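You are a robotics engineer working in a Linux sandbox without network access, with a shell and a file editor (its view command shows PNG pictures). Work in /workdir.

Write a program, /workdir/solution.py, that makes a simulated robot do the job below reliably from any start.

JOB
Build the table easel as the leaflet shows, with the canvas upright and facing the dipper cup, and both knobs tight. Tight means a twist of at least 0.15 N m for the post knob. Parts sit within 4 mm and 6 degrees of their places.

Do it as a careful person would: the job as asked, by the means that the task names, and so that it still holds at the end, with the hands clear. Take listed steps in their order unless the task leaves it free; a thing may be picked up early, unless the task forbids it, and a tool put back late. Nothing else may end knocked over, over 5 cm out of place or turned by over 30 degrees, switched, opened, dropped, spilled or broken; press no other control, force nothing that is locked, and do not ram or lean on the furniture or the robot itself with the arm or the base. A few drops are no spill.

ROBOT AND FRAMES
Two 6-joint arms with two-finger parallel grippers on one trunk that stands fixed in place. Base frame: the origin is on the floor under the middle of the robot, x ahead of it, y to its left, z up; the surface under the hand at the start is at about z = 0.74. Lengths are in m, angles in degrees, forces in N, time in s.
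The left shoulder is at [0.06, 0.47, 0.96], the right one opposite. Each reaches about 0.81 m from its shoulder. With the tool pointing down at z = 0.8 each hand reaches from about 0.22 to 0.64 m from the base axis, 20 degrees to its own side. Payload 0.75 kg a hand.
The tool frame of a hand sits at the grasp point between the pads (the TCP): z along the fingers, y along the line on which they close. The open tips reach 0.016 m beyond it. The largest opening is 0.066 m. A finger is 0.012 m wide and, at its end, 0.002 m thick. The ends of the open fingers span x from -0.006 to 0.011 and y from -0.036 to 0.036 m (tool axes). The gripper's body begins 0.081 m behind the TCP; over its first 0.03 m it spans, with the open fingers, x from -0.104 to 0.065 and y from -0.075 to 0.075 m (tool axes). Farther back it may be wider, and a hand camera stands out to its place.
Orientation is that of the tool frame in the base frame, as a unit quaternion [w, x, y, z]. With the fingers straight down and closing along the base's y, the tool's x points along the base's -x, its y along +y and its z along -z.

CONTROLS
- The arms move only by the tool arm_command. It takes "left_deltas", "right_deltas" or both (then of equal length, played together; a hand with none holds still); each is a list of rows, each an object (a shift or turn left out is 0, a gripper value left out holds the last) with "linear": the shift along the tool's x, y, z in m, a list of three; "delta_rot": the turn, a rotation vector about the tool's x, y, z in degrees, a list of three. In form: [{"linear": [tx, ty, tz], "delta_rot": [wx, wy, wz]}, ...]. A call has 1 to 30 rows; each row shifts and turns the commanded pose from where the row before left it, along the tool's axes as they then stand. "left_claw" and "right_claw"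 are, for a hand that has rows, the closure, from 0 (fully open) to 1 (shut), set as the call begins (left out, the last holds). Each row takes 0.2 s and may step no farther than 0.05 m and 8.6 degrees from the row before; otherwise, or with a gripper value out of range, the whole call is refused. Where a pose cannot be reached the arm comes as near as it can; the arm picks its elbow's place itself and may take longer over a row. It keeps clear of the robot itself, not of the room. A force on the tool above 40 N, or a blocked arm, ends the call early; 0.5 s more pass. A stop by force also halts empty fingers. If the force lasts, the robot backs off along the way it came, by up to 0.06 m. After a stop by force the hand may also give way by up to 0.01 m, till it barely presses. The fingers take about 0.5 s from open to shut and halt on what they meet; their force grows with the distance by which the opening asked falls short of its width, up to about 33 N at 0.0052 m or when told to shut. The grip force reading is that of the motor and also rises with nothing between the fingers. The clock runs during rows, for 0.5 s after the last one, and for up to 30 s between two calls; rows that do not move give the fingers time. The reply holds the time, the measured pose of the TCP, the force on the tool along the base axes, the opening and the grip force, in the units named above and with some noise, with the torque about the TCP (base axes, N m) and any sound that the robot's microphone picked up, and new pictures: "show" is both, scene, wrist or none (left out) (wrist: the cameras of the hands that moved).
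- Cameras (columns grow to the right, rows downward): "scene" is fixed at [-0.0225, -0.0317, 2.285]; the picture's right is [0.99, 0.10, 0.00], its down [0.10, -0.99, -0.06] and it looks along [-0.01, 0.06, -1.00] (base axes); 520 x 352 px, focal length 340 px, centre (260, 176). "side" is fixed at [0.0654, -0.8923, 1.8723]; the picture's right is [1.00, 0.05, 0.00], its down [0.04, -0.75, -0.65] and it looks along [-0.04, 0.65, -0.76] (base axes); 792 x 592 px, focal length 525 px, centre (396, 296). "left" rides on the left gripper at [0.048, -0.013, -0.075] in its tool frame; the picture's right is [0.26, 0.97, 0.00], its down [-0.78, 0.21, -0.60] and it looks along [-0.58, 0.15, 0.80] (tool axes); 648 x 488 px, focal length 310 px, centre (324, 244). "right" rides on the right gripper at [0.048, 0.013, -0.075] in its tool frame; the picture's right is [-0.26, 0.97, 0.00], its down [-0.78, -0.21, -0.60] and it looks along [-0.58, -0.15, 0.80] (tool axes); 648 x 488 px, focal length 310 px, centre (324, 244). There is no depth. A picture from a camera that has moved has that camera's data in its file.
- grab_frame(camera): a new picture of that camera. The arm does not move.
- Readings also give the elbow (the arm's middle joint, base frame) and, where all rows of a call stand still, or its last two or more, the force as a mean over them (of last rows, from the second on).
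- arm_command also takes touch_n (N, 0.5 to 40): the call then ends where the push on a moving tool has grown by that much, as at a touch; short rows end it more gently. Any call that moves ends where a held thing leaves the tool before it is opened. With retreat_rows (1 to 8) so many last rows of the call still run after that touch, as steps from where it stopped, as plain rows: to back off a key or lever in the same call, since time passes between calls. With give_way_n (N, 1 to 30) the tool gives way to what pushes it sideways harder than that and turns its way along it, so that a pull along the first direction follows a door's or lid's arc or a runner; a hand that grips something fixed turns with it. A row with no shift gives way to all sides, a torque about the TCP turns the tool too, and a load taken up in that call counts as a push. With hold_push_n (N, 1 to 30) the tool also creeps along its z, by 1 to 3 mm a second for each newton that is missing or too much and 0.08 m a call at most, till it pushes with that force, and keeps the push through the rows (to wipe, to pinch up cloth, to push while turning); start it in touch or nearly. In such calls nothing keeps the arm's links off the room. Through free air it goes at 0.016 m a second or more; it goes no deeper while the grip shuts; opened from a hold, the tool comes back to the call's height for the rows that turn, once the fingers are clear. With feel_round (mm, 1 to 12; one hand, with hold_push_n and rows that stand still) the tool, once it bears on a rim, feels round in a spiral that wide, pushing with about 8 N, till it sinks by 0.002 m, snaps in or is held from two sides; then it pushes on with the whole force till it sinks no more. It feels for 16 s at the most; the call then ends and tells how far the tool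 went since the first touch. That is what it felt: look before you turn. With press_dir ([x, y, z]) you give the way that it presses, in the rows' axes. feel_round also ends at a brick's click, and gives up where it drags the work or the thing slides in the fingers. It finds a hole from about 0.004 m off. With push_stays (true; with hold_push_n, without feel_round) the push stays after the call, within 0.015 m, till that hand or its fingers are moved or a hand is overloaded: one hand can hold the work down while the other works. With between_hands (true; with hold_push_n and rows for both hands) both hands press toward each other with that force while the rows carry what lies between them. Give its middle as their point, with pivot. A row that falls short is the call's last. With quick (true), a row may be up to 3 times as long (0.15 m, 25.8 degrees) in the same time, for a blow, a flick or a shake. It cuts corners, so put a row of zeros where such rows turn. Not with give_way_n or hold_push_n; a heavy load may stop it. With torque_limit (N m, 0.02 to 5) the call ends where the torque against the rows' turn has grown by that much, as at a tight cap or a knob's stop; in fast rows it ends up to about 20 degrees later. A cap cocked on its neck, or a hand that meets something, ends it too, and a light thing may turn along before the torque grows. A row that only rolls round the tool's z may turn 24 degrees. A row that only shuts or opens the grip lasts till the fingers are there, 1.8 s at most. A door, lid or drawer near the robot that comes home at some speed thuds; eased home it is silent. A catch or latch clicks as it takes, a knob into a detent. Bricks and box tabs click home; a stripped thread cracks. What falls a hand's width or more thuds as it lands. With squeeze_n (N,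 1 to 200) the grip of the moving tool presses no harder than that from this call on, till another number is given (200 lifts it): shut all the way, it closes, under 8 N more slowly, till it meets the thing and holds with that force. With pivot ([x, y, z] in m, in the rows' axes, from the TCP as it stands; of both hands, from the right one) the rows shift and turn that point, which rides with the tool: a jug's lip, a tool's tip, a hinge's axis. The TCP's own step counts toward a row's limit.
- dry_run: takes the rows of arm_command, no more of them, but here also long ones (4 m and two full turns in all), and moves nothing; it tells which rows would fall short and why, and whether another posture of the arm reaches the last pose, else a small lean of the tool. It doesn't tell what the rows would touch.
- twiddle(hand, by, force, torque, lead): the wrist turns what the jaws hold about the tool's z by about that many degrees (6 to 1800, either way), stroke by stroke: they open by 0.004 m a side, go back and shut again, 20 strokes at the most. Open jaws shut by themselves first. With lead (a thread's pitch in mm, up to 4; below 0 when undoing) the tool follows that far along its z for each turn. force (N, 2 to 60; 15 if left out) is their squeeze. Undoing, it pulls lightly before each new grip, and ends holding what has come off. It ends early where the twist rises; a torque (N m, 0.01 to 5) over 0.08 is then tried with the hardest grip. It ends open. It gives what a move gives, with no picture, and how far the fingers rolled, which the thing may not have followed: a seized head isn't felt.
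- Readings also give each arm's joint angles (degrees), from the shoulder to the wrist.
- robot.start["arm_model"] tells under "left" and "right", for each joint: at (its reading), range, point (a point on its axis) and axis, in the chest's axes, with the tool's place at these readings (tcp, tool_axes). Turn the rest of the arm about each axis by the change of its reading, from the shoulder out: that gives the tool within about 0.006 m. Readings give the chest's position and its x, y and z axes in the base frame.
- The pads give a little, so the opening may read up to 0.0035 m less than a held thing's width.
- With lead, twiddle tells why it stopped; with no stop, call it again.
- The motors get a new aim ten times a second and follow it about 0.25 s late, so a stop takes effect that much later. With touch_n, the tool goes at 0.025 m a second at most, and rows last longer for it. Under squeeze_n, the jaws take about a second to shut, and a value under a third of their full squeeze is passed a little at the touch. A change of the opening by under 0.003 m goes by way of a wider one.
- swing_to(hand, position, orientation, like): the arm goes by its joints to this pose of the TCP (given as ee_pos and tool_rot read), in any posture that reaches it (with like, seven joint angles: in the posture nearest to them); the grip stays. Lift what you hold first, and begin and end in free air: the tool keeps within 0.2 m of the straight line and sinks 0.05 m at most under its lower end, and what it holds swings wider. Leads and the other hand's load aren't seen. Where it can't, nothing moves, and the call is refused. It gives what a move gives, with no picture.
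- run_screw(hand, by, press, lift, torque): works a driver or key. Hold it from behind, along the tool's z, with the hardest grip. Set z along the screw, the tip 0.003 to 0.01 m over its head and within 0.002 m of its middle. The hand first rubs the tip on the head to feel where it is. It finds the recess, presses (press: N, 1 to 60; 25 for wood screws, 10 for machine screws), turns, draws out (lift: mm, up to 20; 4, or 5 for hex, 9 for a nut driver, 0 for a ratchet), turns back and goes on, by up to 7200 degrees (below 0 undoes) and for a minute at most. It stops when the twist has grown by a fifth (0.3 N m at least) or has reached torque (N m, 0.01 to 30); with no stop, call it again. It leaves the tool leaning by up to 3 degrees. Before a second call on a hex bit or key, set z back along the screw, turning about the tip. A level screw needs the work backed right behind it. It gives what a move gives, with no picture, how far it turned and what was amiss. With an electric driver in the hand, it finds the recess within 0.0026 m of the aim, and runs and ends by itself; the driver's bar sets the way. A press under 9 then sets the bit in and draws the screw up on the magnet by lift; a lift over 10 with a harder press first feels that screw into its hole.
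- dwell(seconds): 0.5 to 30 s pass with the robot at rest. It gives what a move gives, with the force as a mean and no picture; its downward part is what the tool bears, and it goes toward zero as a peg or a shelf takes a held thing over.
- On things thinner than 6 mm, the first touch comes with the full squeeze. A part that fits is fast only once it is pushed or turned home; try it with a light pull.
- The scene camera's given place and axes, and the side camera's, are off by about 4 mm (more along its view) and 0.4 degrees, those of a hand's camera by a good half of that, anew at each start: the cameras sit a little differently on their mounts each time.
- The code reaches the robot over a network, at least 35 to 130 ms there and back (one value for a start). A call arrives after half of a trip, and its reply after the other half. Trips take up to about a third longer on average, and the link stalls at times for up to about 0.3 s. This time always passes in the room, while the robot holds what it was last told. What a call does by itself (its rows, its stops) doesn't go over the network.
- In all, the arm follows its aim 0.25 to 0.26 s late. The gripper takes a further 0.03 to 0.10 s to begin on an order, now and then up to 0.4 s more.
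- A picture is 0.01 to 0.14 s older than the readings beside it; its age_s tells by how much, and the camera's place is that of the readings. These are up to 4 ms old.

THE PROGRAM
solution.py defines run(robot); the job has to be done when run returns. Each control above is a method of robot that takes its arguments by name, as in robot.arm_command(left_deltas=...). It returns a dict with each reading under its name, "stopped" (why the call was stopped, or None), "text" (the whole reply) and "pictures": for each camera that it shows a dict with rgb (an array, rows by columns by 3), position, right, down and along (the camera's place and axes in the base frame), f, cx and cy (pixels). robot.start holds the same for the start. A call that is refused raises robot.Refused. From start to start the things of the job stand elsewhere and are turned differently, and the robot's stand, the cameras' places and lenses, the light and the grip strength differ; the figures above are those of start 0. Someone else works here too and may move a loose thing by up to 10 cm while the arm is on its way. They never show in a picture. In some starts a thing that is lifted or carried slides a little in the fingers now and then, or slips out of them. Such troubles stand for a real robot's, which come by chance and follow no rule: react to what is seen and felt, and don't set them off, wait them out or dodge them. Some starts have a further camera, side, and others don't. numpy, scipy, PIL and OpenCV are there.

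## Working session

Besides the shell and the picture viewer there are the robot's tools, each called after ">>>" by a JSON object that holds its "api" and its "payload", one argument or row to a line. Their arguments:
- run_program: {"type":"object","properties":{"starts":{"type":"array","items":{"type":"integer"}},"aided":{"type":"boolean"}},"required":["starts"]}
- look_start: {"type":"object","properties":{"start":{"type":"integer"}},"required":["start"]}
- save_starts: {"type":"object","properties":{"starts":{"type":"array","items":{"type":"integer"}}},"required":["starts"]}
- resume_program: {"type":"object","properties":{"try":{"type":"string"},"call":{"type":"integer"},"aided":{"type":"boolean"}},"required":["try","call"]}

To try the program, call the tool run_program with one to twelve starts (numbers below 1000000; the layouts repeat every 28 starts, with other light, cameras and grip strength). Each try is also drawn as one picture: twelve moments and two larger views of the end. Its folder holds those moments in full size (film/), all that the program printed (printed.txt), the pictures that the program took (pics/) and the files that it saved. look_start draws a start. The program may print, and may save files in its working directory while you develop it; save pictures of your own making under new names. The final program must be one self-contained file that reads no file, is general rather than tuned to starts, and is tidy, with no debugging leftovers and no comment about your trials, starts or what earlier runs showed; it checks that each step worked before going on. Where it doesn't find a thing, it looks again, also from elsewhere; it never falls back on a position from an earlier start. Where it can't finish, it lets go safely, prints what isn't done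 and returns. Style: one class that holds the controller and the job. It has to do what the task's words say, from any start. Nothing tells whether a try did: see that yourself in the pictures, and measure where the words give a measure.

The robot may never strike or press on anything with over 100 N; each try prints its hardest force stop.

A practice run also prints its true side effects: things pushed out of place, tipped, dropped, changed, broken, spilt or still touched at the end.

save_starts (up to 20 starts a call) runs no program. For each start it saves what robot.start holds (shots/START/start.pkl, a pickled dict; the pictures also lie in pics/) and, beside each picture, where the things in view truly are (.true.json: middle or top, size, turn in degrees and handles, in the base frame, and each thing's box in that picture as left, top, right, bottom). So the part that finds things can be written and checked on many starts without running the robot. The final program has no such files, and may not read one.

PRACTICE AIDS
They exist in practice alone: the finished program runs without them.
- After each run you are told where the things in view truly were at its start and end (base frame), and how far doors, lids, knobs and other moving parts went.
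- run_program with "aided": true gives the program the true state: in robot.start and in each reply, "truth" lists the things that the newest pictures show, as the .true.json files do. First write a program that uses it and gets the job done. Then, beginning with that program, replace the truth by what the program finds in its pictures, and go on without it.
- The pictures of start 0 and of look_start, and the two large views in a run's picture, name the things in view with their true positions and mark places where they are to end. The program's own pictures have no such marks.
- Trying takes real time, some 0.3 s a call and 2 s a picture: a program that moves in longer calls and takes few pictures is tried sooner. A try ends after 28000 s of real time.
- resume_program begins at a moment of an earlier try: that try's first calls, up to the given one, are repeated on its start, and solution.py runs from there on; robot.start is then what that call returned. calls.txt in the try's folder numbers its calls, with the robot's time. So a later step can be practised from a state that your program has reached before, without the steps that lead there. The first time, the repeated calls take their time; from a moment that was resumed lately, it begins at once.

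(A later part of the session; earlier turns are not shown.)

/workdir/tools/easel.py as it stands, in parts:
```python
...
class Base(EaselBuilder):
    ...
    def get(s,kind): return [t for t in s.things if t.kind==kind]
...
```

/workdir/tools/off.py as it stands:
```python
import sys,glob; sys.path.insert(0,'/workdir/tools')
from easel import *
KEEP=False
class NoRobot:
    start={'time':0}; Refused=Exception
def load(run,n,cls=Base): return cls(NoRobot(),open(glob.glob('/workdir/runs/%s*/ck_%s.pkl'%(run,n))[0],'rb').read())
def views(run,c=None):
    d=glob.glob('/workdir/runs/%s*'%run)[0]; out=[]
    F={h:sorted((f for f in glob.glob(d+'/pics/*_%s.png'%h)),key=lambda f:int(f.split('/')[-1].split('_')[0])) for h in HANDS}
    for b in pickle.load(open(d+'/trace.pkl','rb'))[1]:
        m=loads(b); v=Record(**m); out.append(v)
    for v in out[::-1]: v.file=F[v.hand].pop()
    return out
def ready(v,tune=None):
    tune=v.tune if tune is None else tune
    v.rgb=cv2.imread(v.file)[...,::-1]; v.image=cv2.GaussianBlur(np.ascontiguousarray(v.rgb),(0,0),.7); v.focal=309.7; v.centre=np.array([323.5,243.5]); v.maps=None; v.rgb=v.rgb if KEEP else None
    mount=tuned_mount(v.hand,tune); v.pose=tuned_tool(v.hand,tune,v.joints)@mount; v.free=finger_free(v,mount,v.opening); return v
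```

View /workdir/view/a.png

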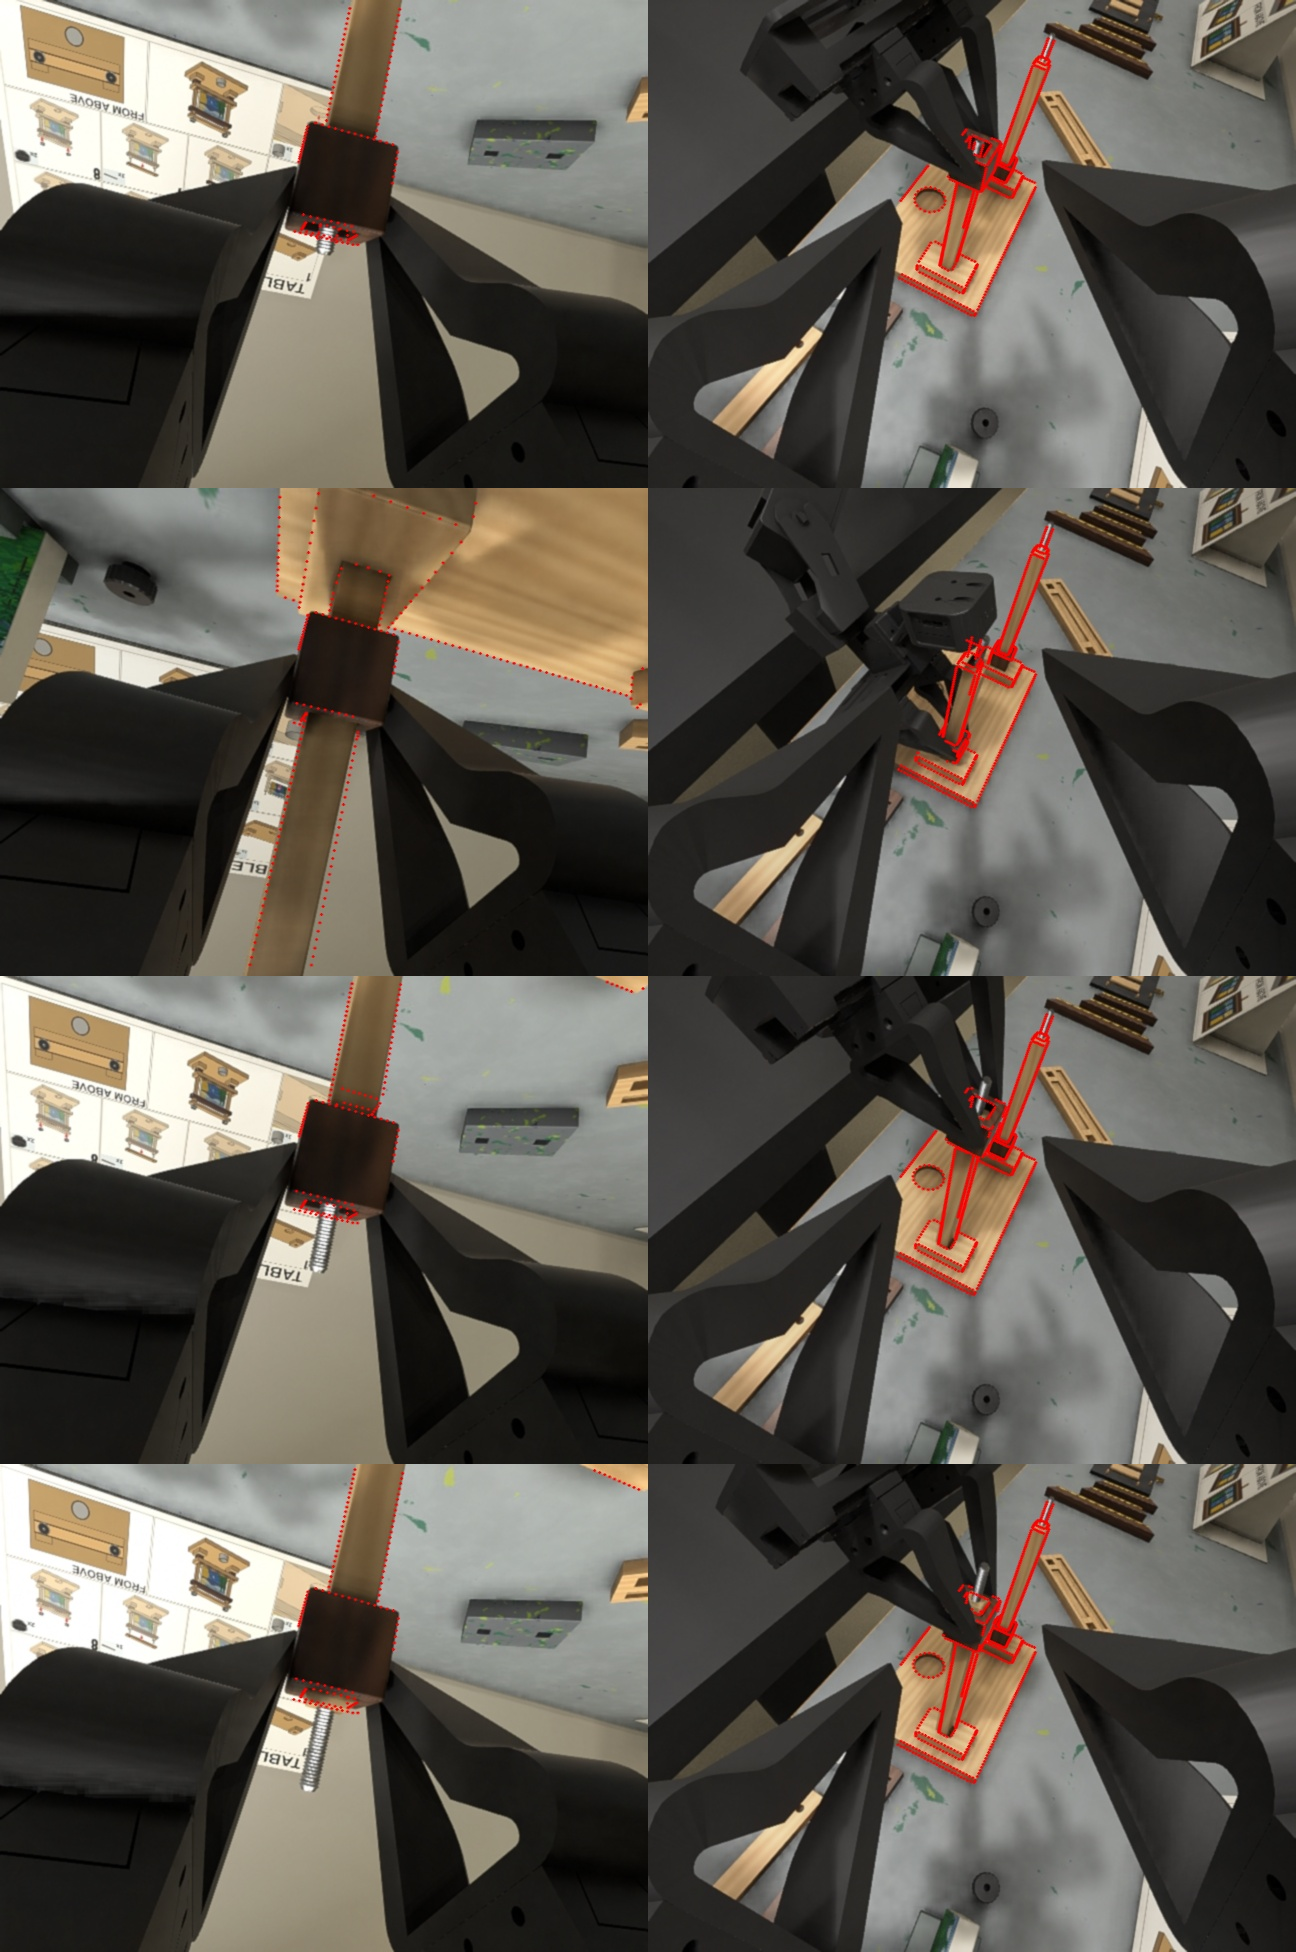

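```bash
cd /workdir; cat > /tmp/b1.py <<'E'
from off import *
M,_,L=pickle.load(open('runs/036_start20/trace.pkl','rb'))
for n,name,k,d in L:
    if 118<=n<=131: print(n,name,d['left_ee_pos'],d['left_joint angles'],d['left_ft_force'],d['left_gripper_width'],k.get('like') and np.round(k['like'],1))
E
./py /tmp/b1.py; for s in 11 19 20 22 7 24 1 3 4 5; do echo $s $(./lg 036 $s | awk '/RUB/{r=r "r"} /LOWER/{printf "%s%s%s ", $4, ($5=="True"?"":"!"), (r?"("r")":""); r=""}'); done; ./lg 036 3 790 | tail -62 | cut -c1-150
```

```text
118 arm_command [0.6394, 0.1548, 0.8005] [21.3, 62.8, 0.0, 41.9, 29.7, 56.5, 96.5] [1.3, -1.0, 1.9] 0.0435 None
119 arm_command [0.6413, 0.1547, 0.7994] [21.4, 63.6, 0.0, 40.5, 29.3, 57.0, 97.0] [-9.8, 3.8, 0.7] 0.0435 None
120 arm_command [0.6419, 0.1531, 0.7625] [21.5, 67.7, 0.0, 39.5, 30.3, 54.0, 95.3] [-8.8, 3.3, 0.8] 0.0435 None
121 arm_command [0.6437, 0.1515, 0.7605] [21.5, 67.9, 0.0, 39.8, 31.2, 52.8, 94.3] [-9.8, 4.9, 5.0] 0.0435 None
122 arm_command [0.6411, 0.1537, 0.7601] [21.4, 67.7, 0.0, 39.9, 30.8, 53.9, 94.5] [-14.3, 6.7, 11.0] 0.0445 None
123 arm_command [0.6428, 0.1537, 0.7605] [21.3, 67.4, 0.0, 40.7, 31.4, 52.7, 94.2] [-14.8, 9.0, 14.5] 0.0447 None
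124 arm_command [0.6431, 0.1535, 0.7604] [21.3, 67.9, 0.0, 39.6, 31.0, 53.5, 94.5] [-17.1, 9.9, 15.3] 0.0449 None
125 arm_command [0.6452, 0.1504, 0.7594] [21.6, 68.3, 0.0, 39.2, 31.1, 52.6, 94.3] [-2.3, 2.0, 9.3] 0.0293 None
126 arm_command [0.6359, 0.1503, 0.7889] [22.0, 64.0, 0.0, 41.3, 29.2, 56.2, 96.1] [7.0, -2.7, -3.2] 0.0276 None
127 swing_to [0.6654, 0.1725, 0.8696] [19.0, 59.6, 0.0, 36.1, 29.1, 60.7, 109.3] [-1.1, 0.1, -1.7] 0.0276 [ 18.   44.4   0.   32.9  29.4  62.  112.6]
128 swing_to [0.52, 0.1878, 0.8647] [28.7, 39.8, 0.0, 67.7, 8.3, 68.4, 38.0] [8.0, -3.8, -1.8] 0.0276 [28.7 37.5  0.  67.7  8.2 68.5 37.7]
129 swing_to [0.3777, 0.2716, 0.887] [38.2, 20.2, 0.0, 98.7, -12.2, 76.2, -33.5] [4.5, -4.4, -1.5] 0.0276 [ 38.4  18.4   0.   98.8 -12.5  76.2 -33.8]
130 swing_to [0.3038, 0.2316, 0.8047] [49.7, 35.1, 0.0, 96.7, -9.2, 80.7, -36.3] [-2.0, 3.7, 1.2] 0.0276 [ 49.6  34.7   0.   96.   -9.2  80.8 -36.3]
131 arm_command [0.3038, 0.2314, 0.804] [49.7, 35.3, 0.0, 96.5, -9.2, 80.7, -36.3] [-3.3, 3.8, 0.6] 0.0276 None
11 post(r) post collar collar ledge canvas
19 post(r) post collar(r) collar ledge canvas clamp rail knob knob cup
20 post post collar collar(r) ledge canvas clamp rail knob knob cup!(rr) cup!(rr) cup!(rr) cup
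22 post post collar collar ledge canvas clamp rail knob knob cup
7 post post collar collar ledge!(r) ledge(r) canvas(r) clamp rail knob knob cup
24 post(rr) post(rr) collar collar!(rr) collar!
1 post(r) post collar collar! collar ledge canvas clamp rail knob knob cup(rrr)
3 post(rrr) post(r) collar collar ledge canvas clamp rail knob knob cup(rr)
4 post post collar collar ledge!(r) ledge(r) canvas(r) clamp rail knob knob cup
5 post post collar collar ledge canvas(r) clamp rail knob knob cup
[792 1438s]   locate cup [-2.5  1.1  0.6 -0.4] sup 0.58/56 err 3/3
[796 1446s]   settled in 2 [ 0.3 -0.5  0.2]
[797 1448s]   grip 36.8 29.9 [ 1.9  0.6  0.3  0.4 -0.1  0.1]
[804 1471s]   foot 1.3 1.0 0.8 0.3 -0.1 -0.1 | foot 0.82/83 post 0.00/0 post 0.00/0 knob 0.00/0 cup 0.79/35 
[804 1471s]   hold [-2.1  0.2 -0.8 -0.1 -0.4 -0. ] 1
[807 1475s]   foot -0.3 -0.5 -0.0 -0.4 0.1 -0.1 | foot 0.68/51 post 0.00/0 post 0.00/0 knob 0.00/0 cup 0.76/35 
[807 1475s]   hold [-0.   0.2  0.1  0.1  0.2 -0. ] 1
[810 1484s]   settled in 3 [-0.1  0.1  0.1 -0.1  0.1  0.1]
[811 1486s]   h 4.9 [ 1.5  1.1 -0. ] [-0.1, -3.1, 6.5]
[812 1487s]   foot 0.2 -0.3 0.0 0.0 0.0 -0.1 | foot 0.69/39 post 0.00/0 post 0.01/0 knob 0.00/0 cup 0.79/27 
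[812 1487s]   hold [-1.1 -0.1 -0.1  0.  -4.   0. ] 1
[812 1487s]   h 4.4 [ 3.1  1.2 -0. ] [-0.8, -3.4, 6.3]
[813 1488s]   h 4.2 [ 4.5  1.1 -0. ] [0.1, -1.2, 7.5]
[813 1488s]   RUB 2.5
[814 1494s]   h 3.3 [ 3.1  0.8 -0. ] [-1.9, -7.2, 7.2]
[814 1494s]   RUB 5
[816 1502s]   foot 0.1 -0.1 0.2 -0.0 0.2 0.1 | foot 0.59/39 post 0.00/0 post 0.00/0 knob 0.00/0 cup 0.94/30 
[816 1502s]   hold [ -0.9  -0.5  -0.9  -0.1 -11.6   0. ] 1
[816 1502s]   h 1.1 [ 4.3  1.6 -0. ] [-1.9, -8.0, 5.1]
[816 1502s]   LOWER cup True
[819 1507s]   foot -0.4 0.9 0.2 -0.0 -0.3 0.3 | foot 0.71/85 post 0.53/4 post 0.00/0 cup 0.33/50 SEAT -0.0 -0.4 0.3 0.2 0.0 0.0
[828 1519s]   foot -0.3 -0.5 -0.4 0.1 -0.1 -0.1 | foot 0.73/87 post 0.00/0 post 0.80/22 cup 0.37/48 SEAT 0.2 -0.3 0.1 0.1 0.1 0.1
Looking again: the cup is not on its seat.
[828 1519s] CK seek cup cpu 166
[828 1519s]   at [299.   3. 753.]
[840 1536s] find cup [542. 204. 740.] 12 m 0.03 s 0.34 err 284/2
[862 1566s] find cup [269. 153. 740.] 12 m 0.02 s 0.27 err 151/6
    truth dipper cup [0.297, 0.006, 0.77] 96.0 15 [0.751, 0.789] 
    raise LookupError(f"the {part.kind} is not on its seat", part)
LookupError: ('the cup is not on its seat', namespace(kind='cup', shape=namespace(points=array([[ 18.61,   2.95,  28.  ],
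    raise RuntimeError(f"the {lost.kind} was not found again")
RuntimeError: the cup was not found again
Stopped: the cup was not found again.
[862 1566s] CK withdraw cpu 176
Not done: cup.
[862 1566s] CK end cpu 176
real 2410 s cpu 176
```

```bash
cd /workdir; ls; wc -l src/*.py
```

```text
exp
lg
mk.py
mkx.sh
pics
py
runs
shots
solution.py
src
st
start0
tools
va
view
vm
  105 src/a_geometry.py
  109 src/b_arm.py
  201 src/c_models.py
  184 src/d_vision.py
   97 src/d_xsearch.py
  410 src/e_control.py
  155 src/f_afind.py
  195 src/f_plan.py
  276 src/g_handle.py
   83 src/i_job.py
    3 src/z_main.py
 1818 total
```

```bash
cd /workdir; cat src/a_geometry.py src/b_arm.py
```

```text
"""Builds the table easel with two arms, guided by the two hand cameras.

Lengths are in millimetres and angles in degrees; a pose is a 4 x 4 matrix.
"""
import contextlib
import functools
import itertools
import operator
from types import SimpleNamespace as Record

import cv2
import numpy as np
from scipy.linalg import block_diag
from scipy.optimize import least_squares
from scipy.spatial.distance import cdist
from scipy.spatial.transform import Rotation

TABLE = 740.0
X, Y, Z = 0, 1, 2
first, second = operator.itemgetter(0), operator.itemgetter(1)


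# ---------------------------------------------------------------- poses

def turn(axis, degrees):
    """Rotations about a coordinate axis, one for each angle given."""
    angle = np.radians(np.asarray(degrees, float))
    i, j = (axis + 1) % 3, (axis + 2) % 3
    pose = np.zeros(angle.shape + (4, 4))
    pose[..., axis, axis] = pose[..., 3, 3] = 1
    pose[..., i, i] = pose[..., j, j] = np.cos(angle)
    pose[..., j, i] = np.sin(angle)
    pose[..., i, j] = -np.sin(angle)
    return pose


def shift(x, y, z):
    offset = np.stack(np.broadcast_arrays(x, y, z), -1)
    pose = np.tile(np.eye(4), offset.shape[:-1] + (1, 1))
    pose[..., :3, 3] = offset
    return pose


def twist(motion):
    """The pose for a shift followed by a rotation vector."""
    motion = np.array(motion, float)
    pose = shift(motion[..., 0], motion[..., 1], motion[..., 2])
    rotations = Rotation.from_rotvec(motion[..., 3:].reshape(-1, 3), degrees=True)
    pose[..., :3, :3] = rotations.as_matrix().reshape(pose.shape[:-2] + (3, 3))
    return pose


def untwist(pose):
    rotations = Rotation.from_matrix(pose[..., :3, :3].reshape(-1, 3, 3))
    vectors = rotations.as_rotvec(degrees=True).reshape(pose.shape[:-2] + (3,))
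    return np.concatenate([pose[..., :3, 3], vectors], -1)


def inv(pose):
    return np.linalg.inv(pose)


def apply(pose, points):
    return points @ np.swapaxes(pose[..., :3, :3], -1, -2) + pose[..., None, :3, 3]


def norm(vectors):
    return np.sqrt(np.einsum("...i,...i", vectors, vectors))


def unit(vectors):
    return vectors / (norm(vectors)[..., None] + 1e-9)


def wrap(degrees):
    return (degrees + 180) % 360 - 180


def heading(pose):
    return np.degrees(np.arctan2(pose[..., 1, 0], pose[..., 0, 0]))


def on_table(x, y, yaw):
    return shift(x, y, TABLE) @ turn(Z, yaw)


def grid(*axes):
    """All combinations of the given values, one in each row."""
    return np.array(list(itertools.product(*map(np.atleast_1d, axes))), float)


def span(limit, step):
    return np.arange(-(limit // step), limit // step + 1) * step


def batches(count, size):
    return [slice(i, i + size) for i in range(0, count, size)]


def beyond_boxes(columns, boxes):
    """By axis, box and point: how far points, given as columns, lie outside the boxes."""
    low, high = boxes.T[0::2, :, None], boxes.T[1::2, :, None]
    return np.maximum(low - columns[:, None], columns[:, None] - high)


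# ---------------------------------------------------------------- the arms

HANDS = ("left", "right")
SIDE = {"left": -1, "right": 1}
SHOULDER = {"left": (60, 470, 960), "right": (60, -470, 960)}
CAMERA = {"left": twist([47.6, -12.6, -74.8, -31.16, -23.97, 72.48]),
          "right": twist([47.6, 12.6, -74.8, -25.67, -33.37, 100.87])}
LOWEST = np.array([-60, -95, 24, -168, -100, -168])
HIGHEST = np.array([150, 69, 160, 168, 121, 168])
PARKED = np.array([10.0, -30, 95, 0, 100, 0])
FULL_OPENING = 66.0
PAD = (3.0, 0.0, 6.0)
STAND_ZONES = np.array([(-400, 180, -800, 800, 0, 845), (-400, 185, 350, 590, 0, 865),
                        (-400, 185, -590, -350, 0, 865), (-400, 145, 385, 555, 0, 1010),
                        (-400, 145, -555, -385, 0, 1010), (-400, 20, -80, 80, 0, 2000)])

# One finger, y counted outward from its pad: two convex pieces as its camera sees it.
FINGER_OUTLINE = (
    np.array([(-2, 0, 16), (8, 0, 16), (8, 2, 16), (-14, 2, -60), (18, 24, -32), (-10, 60, -60)]),
    np.array([(4, 2, -30), (24, 27, -40), (28, 26, -49), (0, 3, -60), (0, 60, -60)]))
# Balls (x, y, z, radius) that fill a finger, and the rest of the right hand.
FINGER_BALLS = np.array([
    (0, 2, 14, 2), (6, 2, 14, 2), (0, 3, 7, 4), (7, 3, 7, 4), (-1, 5, -3, 6), (8, 5, -3, 6),
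    (-1, 8, -15, 8), (10, 8, -15, 8), (-2, 13, -30, 12), (14, 13, -30, 12),
    (-8, 16, -48, 15), (17, 16, -44, 15)], float)
HAND_BALLS = np.vstack([
    grid((-8, 8), span(60, 15), -81, 17),
    grid((50, 60), 13, (-77, -88), 9), [(32, 13, -85, 7)],
    [(x, y, z, 11) for x, z in ((-99, -113), (-103, -120), (-85, -120), (-74, -129), (-55, -126))
     for y in (-11, 0, 11)],
    [(-14, 0, -112, 30), (-5, 0, -145, 32), (0, 0, -175, 36), (0, 0, -205, 42)]])


def links(hand, joints):
    """Poses of the upper arm, the forearm and the tool."""
    side, q = SIDE[hand], np.moveaxis(np.asarray(joints, float), -1, 0)
    upper = shift(*SHOULDER[hand]) @ turn(Z, side * q[0]) @ turn(Y, q[1])
    fore = upper @ shift(60, 0, 300) @ turn(Y, q[2] - 90)
    wrist = fore @ shift(300, 0, 0) @ turn(X, side * q[3]) @ turn(Y, q[4]) @ turn(X, side * q[5])
    return upper, fore, wrist @ shift(200, 0, 0) @ turn(Y, 90)


def tool_pose(hand, joints):
    return links(hand, joints)[2]


def joint_angles(hand, tool, bend):
    """Joints for tool poses, with the wrist bent up (-1) or down (+1); NaN out of reach."""
    side, upper, fore = SIDE[hand], np.hypot(60, 300), 300.0
    wrist = tool[..., :3, 3] - 200 * tool[..., :3, 2] - SHOULDER[hand]
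    cosine = (norm(wrist) ** 2 - upper ** 2 - fore ** 2) / (2 * upper * fore)
    elbow = np.arccos(np.where(abs(cosine) <= 1, cosine, np.nan))
    crank = np.arctan2(60, 300)
    swivel = np.degrees(np.arctan2(wrist[..., 1], wrist[..., 0]))
    q2 = np.degrees(np.arctan2(norm(wrist[..., :2]), wrist[..., 2]) - crank
                    - np.arctan2(fore * np.sin(elbow), upper + fore * np.cos(elbow)))
    q3 = np.degrees(elbow + crank)
    m = turn(Y, 90 - q2 - q3) @ turn(Z, -swivel) @ tool @ turn(Y, -90)
    q4 = np.degrees(np.arctan2(bend * m[..., 1, 0], -bend * m[..., 2, 0]))
    q5 = np.degrees(np.arccos(np.clip(m[..., 0, 0], -1, 1))) * bend
    q6 = np.degrees(np.arctan2(bend * m[..., 0, 1], bend * m[..., 0, 2]))
    return np.stack([side * swivel, q2, q3, side * q4, q5, side * q6], -1)


def slack(joints):
    """Degrees left to the nearest joint limit or to a straight wrist; below 0 if unusable."""
    room = np.minimum(joints - LOWEST, HIGHEST - joints).min(-1)
    return np.nan_to_num(np.minimum(room, abs(joints[..., 4]) - 14), nan=-1.0)


def lag(hand, joints, way):
    """How far the soft joints come to rest from their aim after turning the given way."""
    upper, fore, tool = links(hand, joints)
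    shoulder, elbow, wrist = upper[:3, 3], fore[:3, 3], tool[:3, 3] - 200 * tool[:3, 2]
    roll = SIDE[hand] * np.array([fore[:3, 0], tool[:3, 2]])
    pitch = (fore @ turn(X, SIDE[hand] * joints[3]))[:3, 1]
    axes = np.array([(0, 0, 1), upper[:3, 1], upper[:3, 1], roll[0], pitch, roll[1]])
    pivots = np.array([shoulder, shoulder, elbow, wrist, wrist, wrist])
    weights = ((2, 7.8, 0.3 * shoulder + 0.7 * elbow), (3, 7.4, 0.45 * elbow + 0.55 * wrist),
               (6, 6.4, wrist + tool[:3, :3] @ (-12, 0, 75)))
    load = np.zeros(6)
    for bearers, newtons, centre in weights:
        load[:bearers] += (np.cross(centre - pivots, (0, 0, -newtons / 1000)) * axes).sum(1)[:bearers]
    sag = (0, .15, .15, 0, -.1, 0) + load * (0, .148, .087, 1.1, .9, 2)
    friction = (.14, .2, .05, .24, .24, .2) + abs(load) * (0, .094, .148, .2, 0, 0)
    return sag - way * friction


def hand_balls(hand, opening):
    finger = FINGER_BALLS + (0, opening / 2, 0, 0)
    return np.vstack([finger, finger * (1, -1, 1, 1), HAND_BALLS * (1, SIDE[hand], 1, 1)])


def moved_balls(pose, balls):
    centres = apply(pose, balls[:, :3])
    return np.concatenate([centres, np.broadcast_to(balls[:, 3:], centres.shape[:-1] + (1,))], -1)


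def stand_gap(hand, joints, opening):
    """How far the hand stays out of the zones that the robot keeps clear round its own stand."""
    side = opening / 2
    corners = np.vstack([
        grid((-6, 11), (-side - 3, side + 3), 16, 0), grid((-20, 26), (-side - 25, side + 25), -45, 0),
        grid((-20, 20), span(75, 75), -81, 0), hand_balls(hand, opening)[-21:]])
    points = apply(tool_pose(hand, joints), corners[:, :3])
    beyond = beyond_boxes(points.reshape(-1, 3).T, STAND_ZONES).max(0).min(0)
    return (beyond.reshape(points.shape[:-1]) - corners[:, 3]).min(-1)
```

```bash
cd /workdir; cat src/c_models.py
```

```text
# ---------------------------------------------------------------- shapes of the things
# A box is (x0, x1, y0, y1, z0, z1). An edge is (start, end, facing, bulge): it shows only from the
# side that it faces, and with a bulge it is the outline of a cylinder round the line given.

def edge(start, end, facing=(0, 0, 0), bulge=0):
    return [(start, end, facing, bulge)]


def rim(box, z):
    corners = [(box[0], box[2], z), (box[1], box[2], z), (box[1], box[3], z), (box[0], box[3], z)]
    return sum((edge(corners[i - 1], corners[i]) for i in range(4)), [])


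def uprights(box):
    return sum((edge((x, y, box[4]), (x, y, box[5])) for x in box[:2] for y in box[2:4]), [])


def wireframe(box):
    return rim(box, box[4]) + rim(box, box[5]) + uprights(box)


def ring(x, y, z, radius, facing=0):
    """A level circle; facing 1 or -1 keeps only its near or its far half."""
    angles = np.linspace(0, 2 * np.pi, 21)
    rays = np.c_[np.cos(angles), np.sin(angles), 0 * angles]
    points = (x, y, z) + radius * 1.004 * rays
    return sum((edge(points[i], points[i + 1], facing * (rays[i] + rays[i + 1]))
                for i in range(20)), [])


def flanks(radius, z0, z1):
    return sum((edge((0, 0, z0), (0, 0, z1), bulge=side * radius) for side in (-1, 1)), [])


def block(half_x, half_y, z0, z1, x=0, y=0):
    return (x - half_x, x + half_x, y - half_y, y + half_y, z0, z1)


def carve(box, pockets):
    """The boxes that are left of a box with the pockets cut out."""
    pieces = [list(box)]
    for pocket in pockets:
        rest = []
        for piece in pieces:
            if any(pocket[i] >= piece[i + 1] or pocket[i + 1] <= piece[i] for i in (0, 2, 4)):
                rest.append(piece)
                continue
            for i in range(6):
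                if (pocket[i] - piece[i]) * (-1) ** i > 0:
                    rest.append(piece[:i ^ 1] + [pocket[i]] + piece[(i ^ 1) + 1:])
                    piece[i] = pocket[i]
        pieces = rest
    return pieces


def shape(edges, bounds, solids=None, spacing=3.0, rounding=0.0, **traits):
    """A model: points along its edges with the outer faces that they lie on, boxes that bound it
    and boxes that block the view."""
    rows = []
    for start, end, facing, bulge in edges:
        line = np.subtract(end, start)
        count = max(1, int(norm(line) / spacing))
        weight = min(1.0, (6 / count) ** 0.8)
        rows += [[*(start + line * (i + 1) / (count + 1)), *unit(line), *facing, bulge, weight]
                 for i in range(count)]
    rows, bounds = np.array(rows), np.array(bounds, float)
    balls = []
    for low, high in zip(bounds[:, 0::2], bounds[:, 1::2]):
        radius = min(high - low) / 2
        cells = [np.linspace(a + radius, b - radius, int(np.ceil((b - a) / radius / 1.6 - 0.3)))
                 for a, b in zip(low, high)]
        balls.append(grid(*cells, radius))
    low, high = bounds[:, 0::2].min(0), bounds[:, 1::2].max(0)
    faces = 1.0 * np.isclose(rows[:, :3], high) - np.isclose(rows[:, :3], low)
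    return Record(points=rows[:, :3], along=rows[:, 3:6], facing=rows[:, 6:9], bulge=rows[:, 9],
                  faces=faces, rounding=rounding * (norm(faces) > 1.1),
                  weight=rows[:, 10], bounds=bounds, balls=np.vstack(balls),
                  solids=bounds if solids is None else np.array(solids, float),
                  middle=(low + high) / 2, size=high - low, **traits)


def carved(body, pockets, **traits):
    edges = wireframe(body)
    for pocket in pockets:
        edges += wireframe(pocket)
    open_ended = [pocket[:4] + (pocket[4] or -1, pocket[5] + 1) for pocket in pockets]
    return shape(edges, [body], carve(body, open_ended), **traits)


POSTS_AT = (-80, 80)
POST_LINE = 22.0
PLATE, BLOCK_TOP = 20.3, 37.7
WOOD_LENGTH, POST_LENGTH = 186.0, 210.0
RECESS_AT = -44.0


def foot_shape():
    boxes = [block(109.9, 74.9, 5, PLATE)]
    boxes += [block(17.7, 29.6, PLATE, BLOCK_TOP, x, POST_LINE) for x in POSTS_AT]
    edges = sum(map(wireframe, boxes), []) + ring(0, RECESS_AT, PLATE, 20.3)
    for x in POSTS_AT:
        edges += rim(block(7.3, 7.3, 0, 0, x, POST_LINE), BLOCK_TOP)
    return shape(edges, boxes, spacing=4.0, period=360)


def post_shape():
    wood, stud = block(7, 7, 0, WOOD_LENGTH), block(3, 3, WOOD_LENGTH, POST_LENGTH)
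    shaft, ends = block(7, 7, 2, WOOD_LENGTH - 3.3), block(5.6, 5.6, 0, WOOD_LENGTH)
    edges = wireframe(shaft) + rim(ends, 0) + rim(ends, WOOD_LENGTH)
    return shape(edges + flanks(2.85, WOOD_LENGTH, POST_LENGTH - 3), [wood, stud], [shaft, ends],
                 spacing=2.0, period=90)


def rail_shape():
    body = block(100, 12, 0, 12)
    return shape(wireframe(body) + ring(-80, 0, 12, 3.6) + ring(80, 0, 12, 3.6), [body], period=180)


def round_shape(bore, *drums):
    """Cylinders (radius, z0, z1), the widest first and with a bore in its top."""
    radius, _, height = drums[0]
    edges = ring(0, 0, height, radius) + ring(0, 0, height, bore)
    cores = []
    for r, z0, z1 in drums:
        edges += ring(0, 0, z0, r, 1) + flanks(r, z0, z1)
        cores += [block(r * a, r * b, z0, z1) for a, b in ((.95, .26), (.7, .7), (.26, .95))]
    bounds = [block(radius * a, radius * b, 0, height) for a, b in ((1, .4), (.75, .75), (.4, 1))]
    return shape(edges, bounds, cores, period=15)


def leaflet_shape():
    """A sheet that leans back on its stand, filled out with steps."""
    corners = [(-210, -96, 1), (210, -96, 1), (210, 57, 265), (-210, 57, 265)]
    edges = sum((edge(corners[i - 1], corners[i]) for i in range(4)), [])
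    steps = np.array([(-210, 210, -97 + 19 * i, 97, 0, 33.3 * (i + 1)) for i in range(8)])
    return shape(edges, steps, steps + (2, -2, 22, -36, 0, -2), spacing=8.0, period=360)


def holes(y, height):
    return [block(7.5, 7.5, 0, height, x, y) for x in POSTS_AT]


SHAPES = {
    "foot": foot_shape(),
    "post": post_shape(),
    "collar": carved(block(13, 13, 0, 26), [block(7.7, 7.7, 0, 26)], spacing=2.0, rounding=1.0,
                     period=90),
    "ledge": carved(block(100, 24, 0, 16), holes(10, 16) + [
        block(61, 9, 11.5, 16, y=10), block(90, 6, 12, 16, y=-12)], period=360),
    "canvas": carved(block(60, 8, 0, 90), [], period=360),
    "clamp": carved(block(100, 14, 0, 16), holes(0, 16), period=180),
    "rail": rail_shape(),
    "knob": round_shape(3.45, (12.75, 4.7, 16), (8, 0, 4.7)),
    "cup": round_shape(18.2, (19, 0, 28)),
    "leaflet": leaflet_shape(),
    "holder": carved(block(60, 40, 0, 26), [block(8, 8, 6, 26, x) for x in (-35, 35)], period=180),
    "rest": carved(block(50, 30, 0, 16), [], period=180),
}


def obstacle(*boxes):
    boxes = np.array(boxes, float)
    low, high = boxes[:, 0::2].min(0), boxes[:, 1::2].max(0)
    model = Record(bounds=boxes, solids=boxes[:0], middle=(low + high) / 2, size=high - low)
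    return Record(kind="obstacle", shape=model, pose=np.eye(4), seat=None)


TABLE_TOP = obstacle((-400, 1500, -1500, 1500, 0, TABLE))
PLATFORM = obstacle((-400, 168, -800, 800, 0, 830))
UNSEEN = obstacle((170, 1000, -900, 900, 0, 960), (570, 1000, -900, 900, 0, 1010))


def gaps(balls, things):
    """For each set of balls, the least distance to the things, up to 40."""
    columns = np.ascontiguousarray(balls.reshape(-1, 4).T)
    centres, radii = columns[:3], columns[3]
    least = np.full(len(radii), 40.0)
    for thing in things:
        axes, model = thing.pose[:3, :3], thing.shape
        middle, reach = axes @ model.middle + thing.pose[:3, 3], abs(axes) @ model.size / 2 + 40
        near = np.arange(len(radii))
        for axis in (Z, Y, X):
            near = near[abs(centres[axis, near] - middle[axis]) - radii[near] < reach[axis]]
        if len(near):
            local = axes.T @ (centres[:, near] - thing.pose[:3, 3:])
            squares = (np.maximum(beyond_boxes(local, model.bounds), 0) ** 2).sum(0).min(0)
            least[near] = np.minimum(least[near], np.sqrt(squares) - radii[near])
    return least.reshape(balls.shape[:-1]).min(-1)


def gaps_between(balls, others):
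    """For each set of balls, the least distance to the other balls."""
    apart = (cdist(others[:, :3], balls[..., :3].reshape(-1, 3)) - others[:, 3:]).min(0)
    return (apart.reshape(balls.shape[:-1]) - balls[..., 3]).min(-1)


def gap_to(thing, others, poses=None):
    """The least distance from a thing, at its own pose or at each of these, to the others."""
    return gaps(moved_balls(thing.pose if poses is None else poses, thing.shape.balls), others)
```

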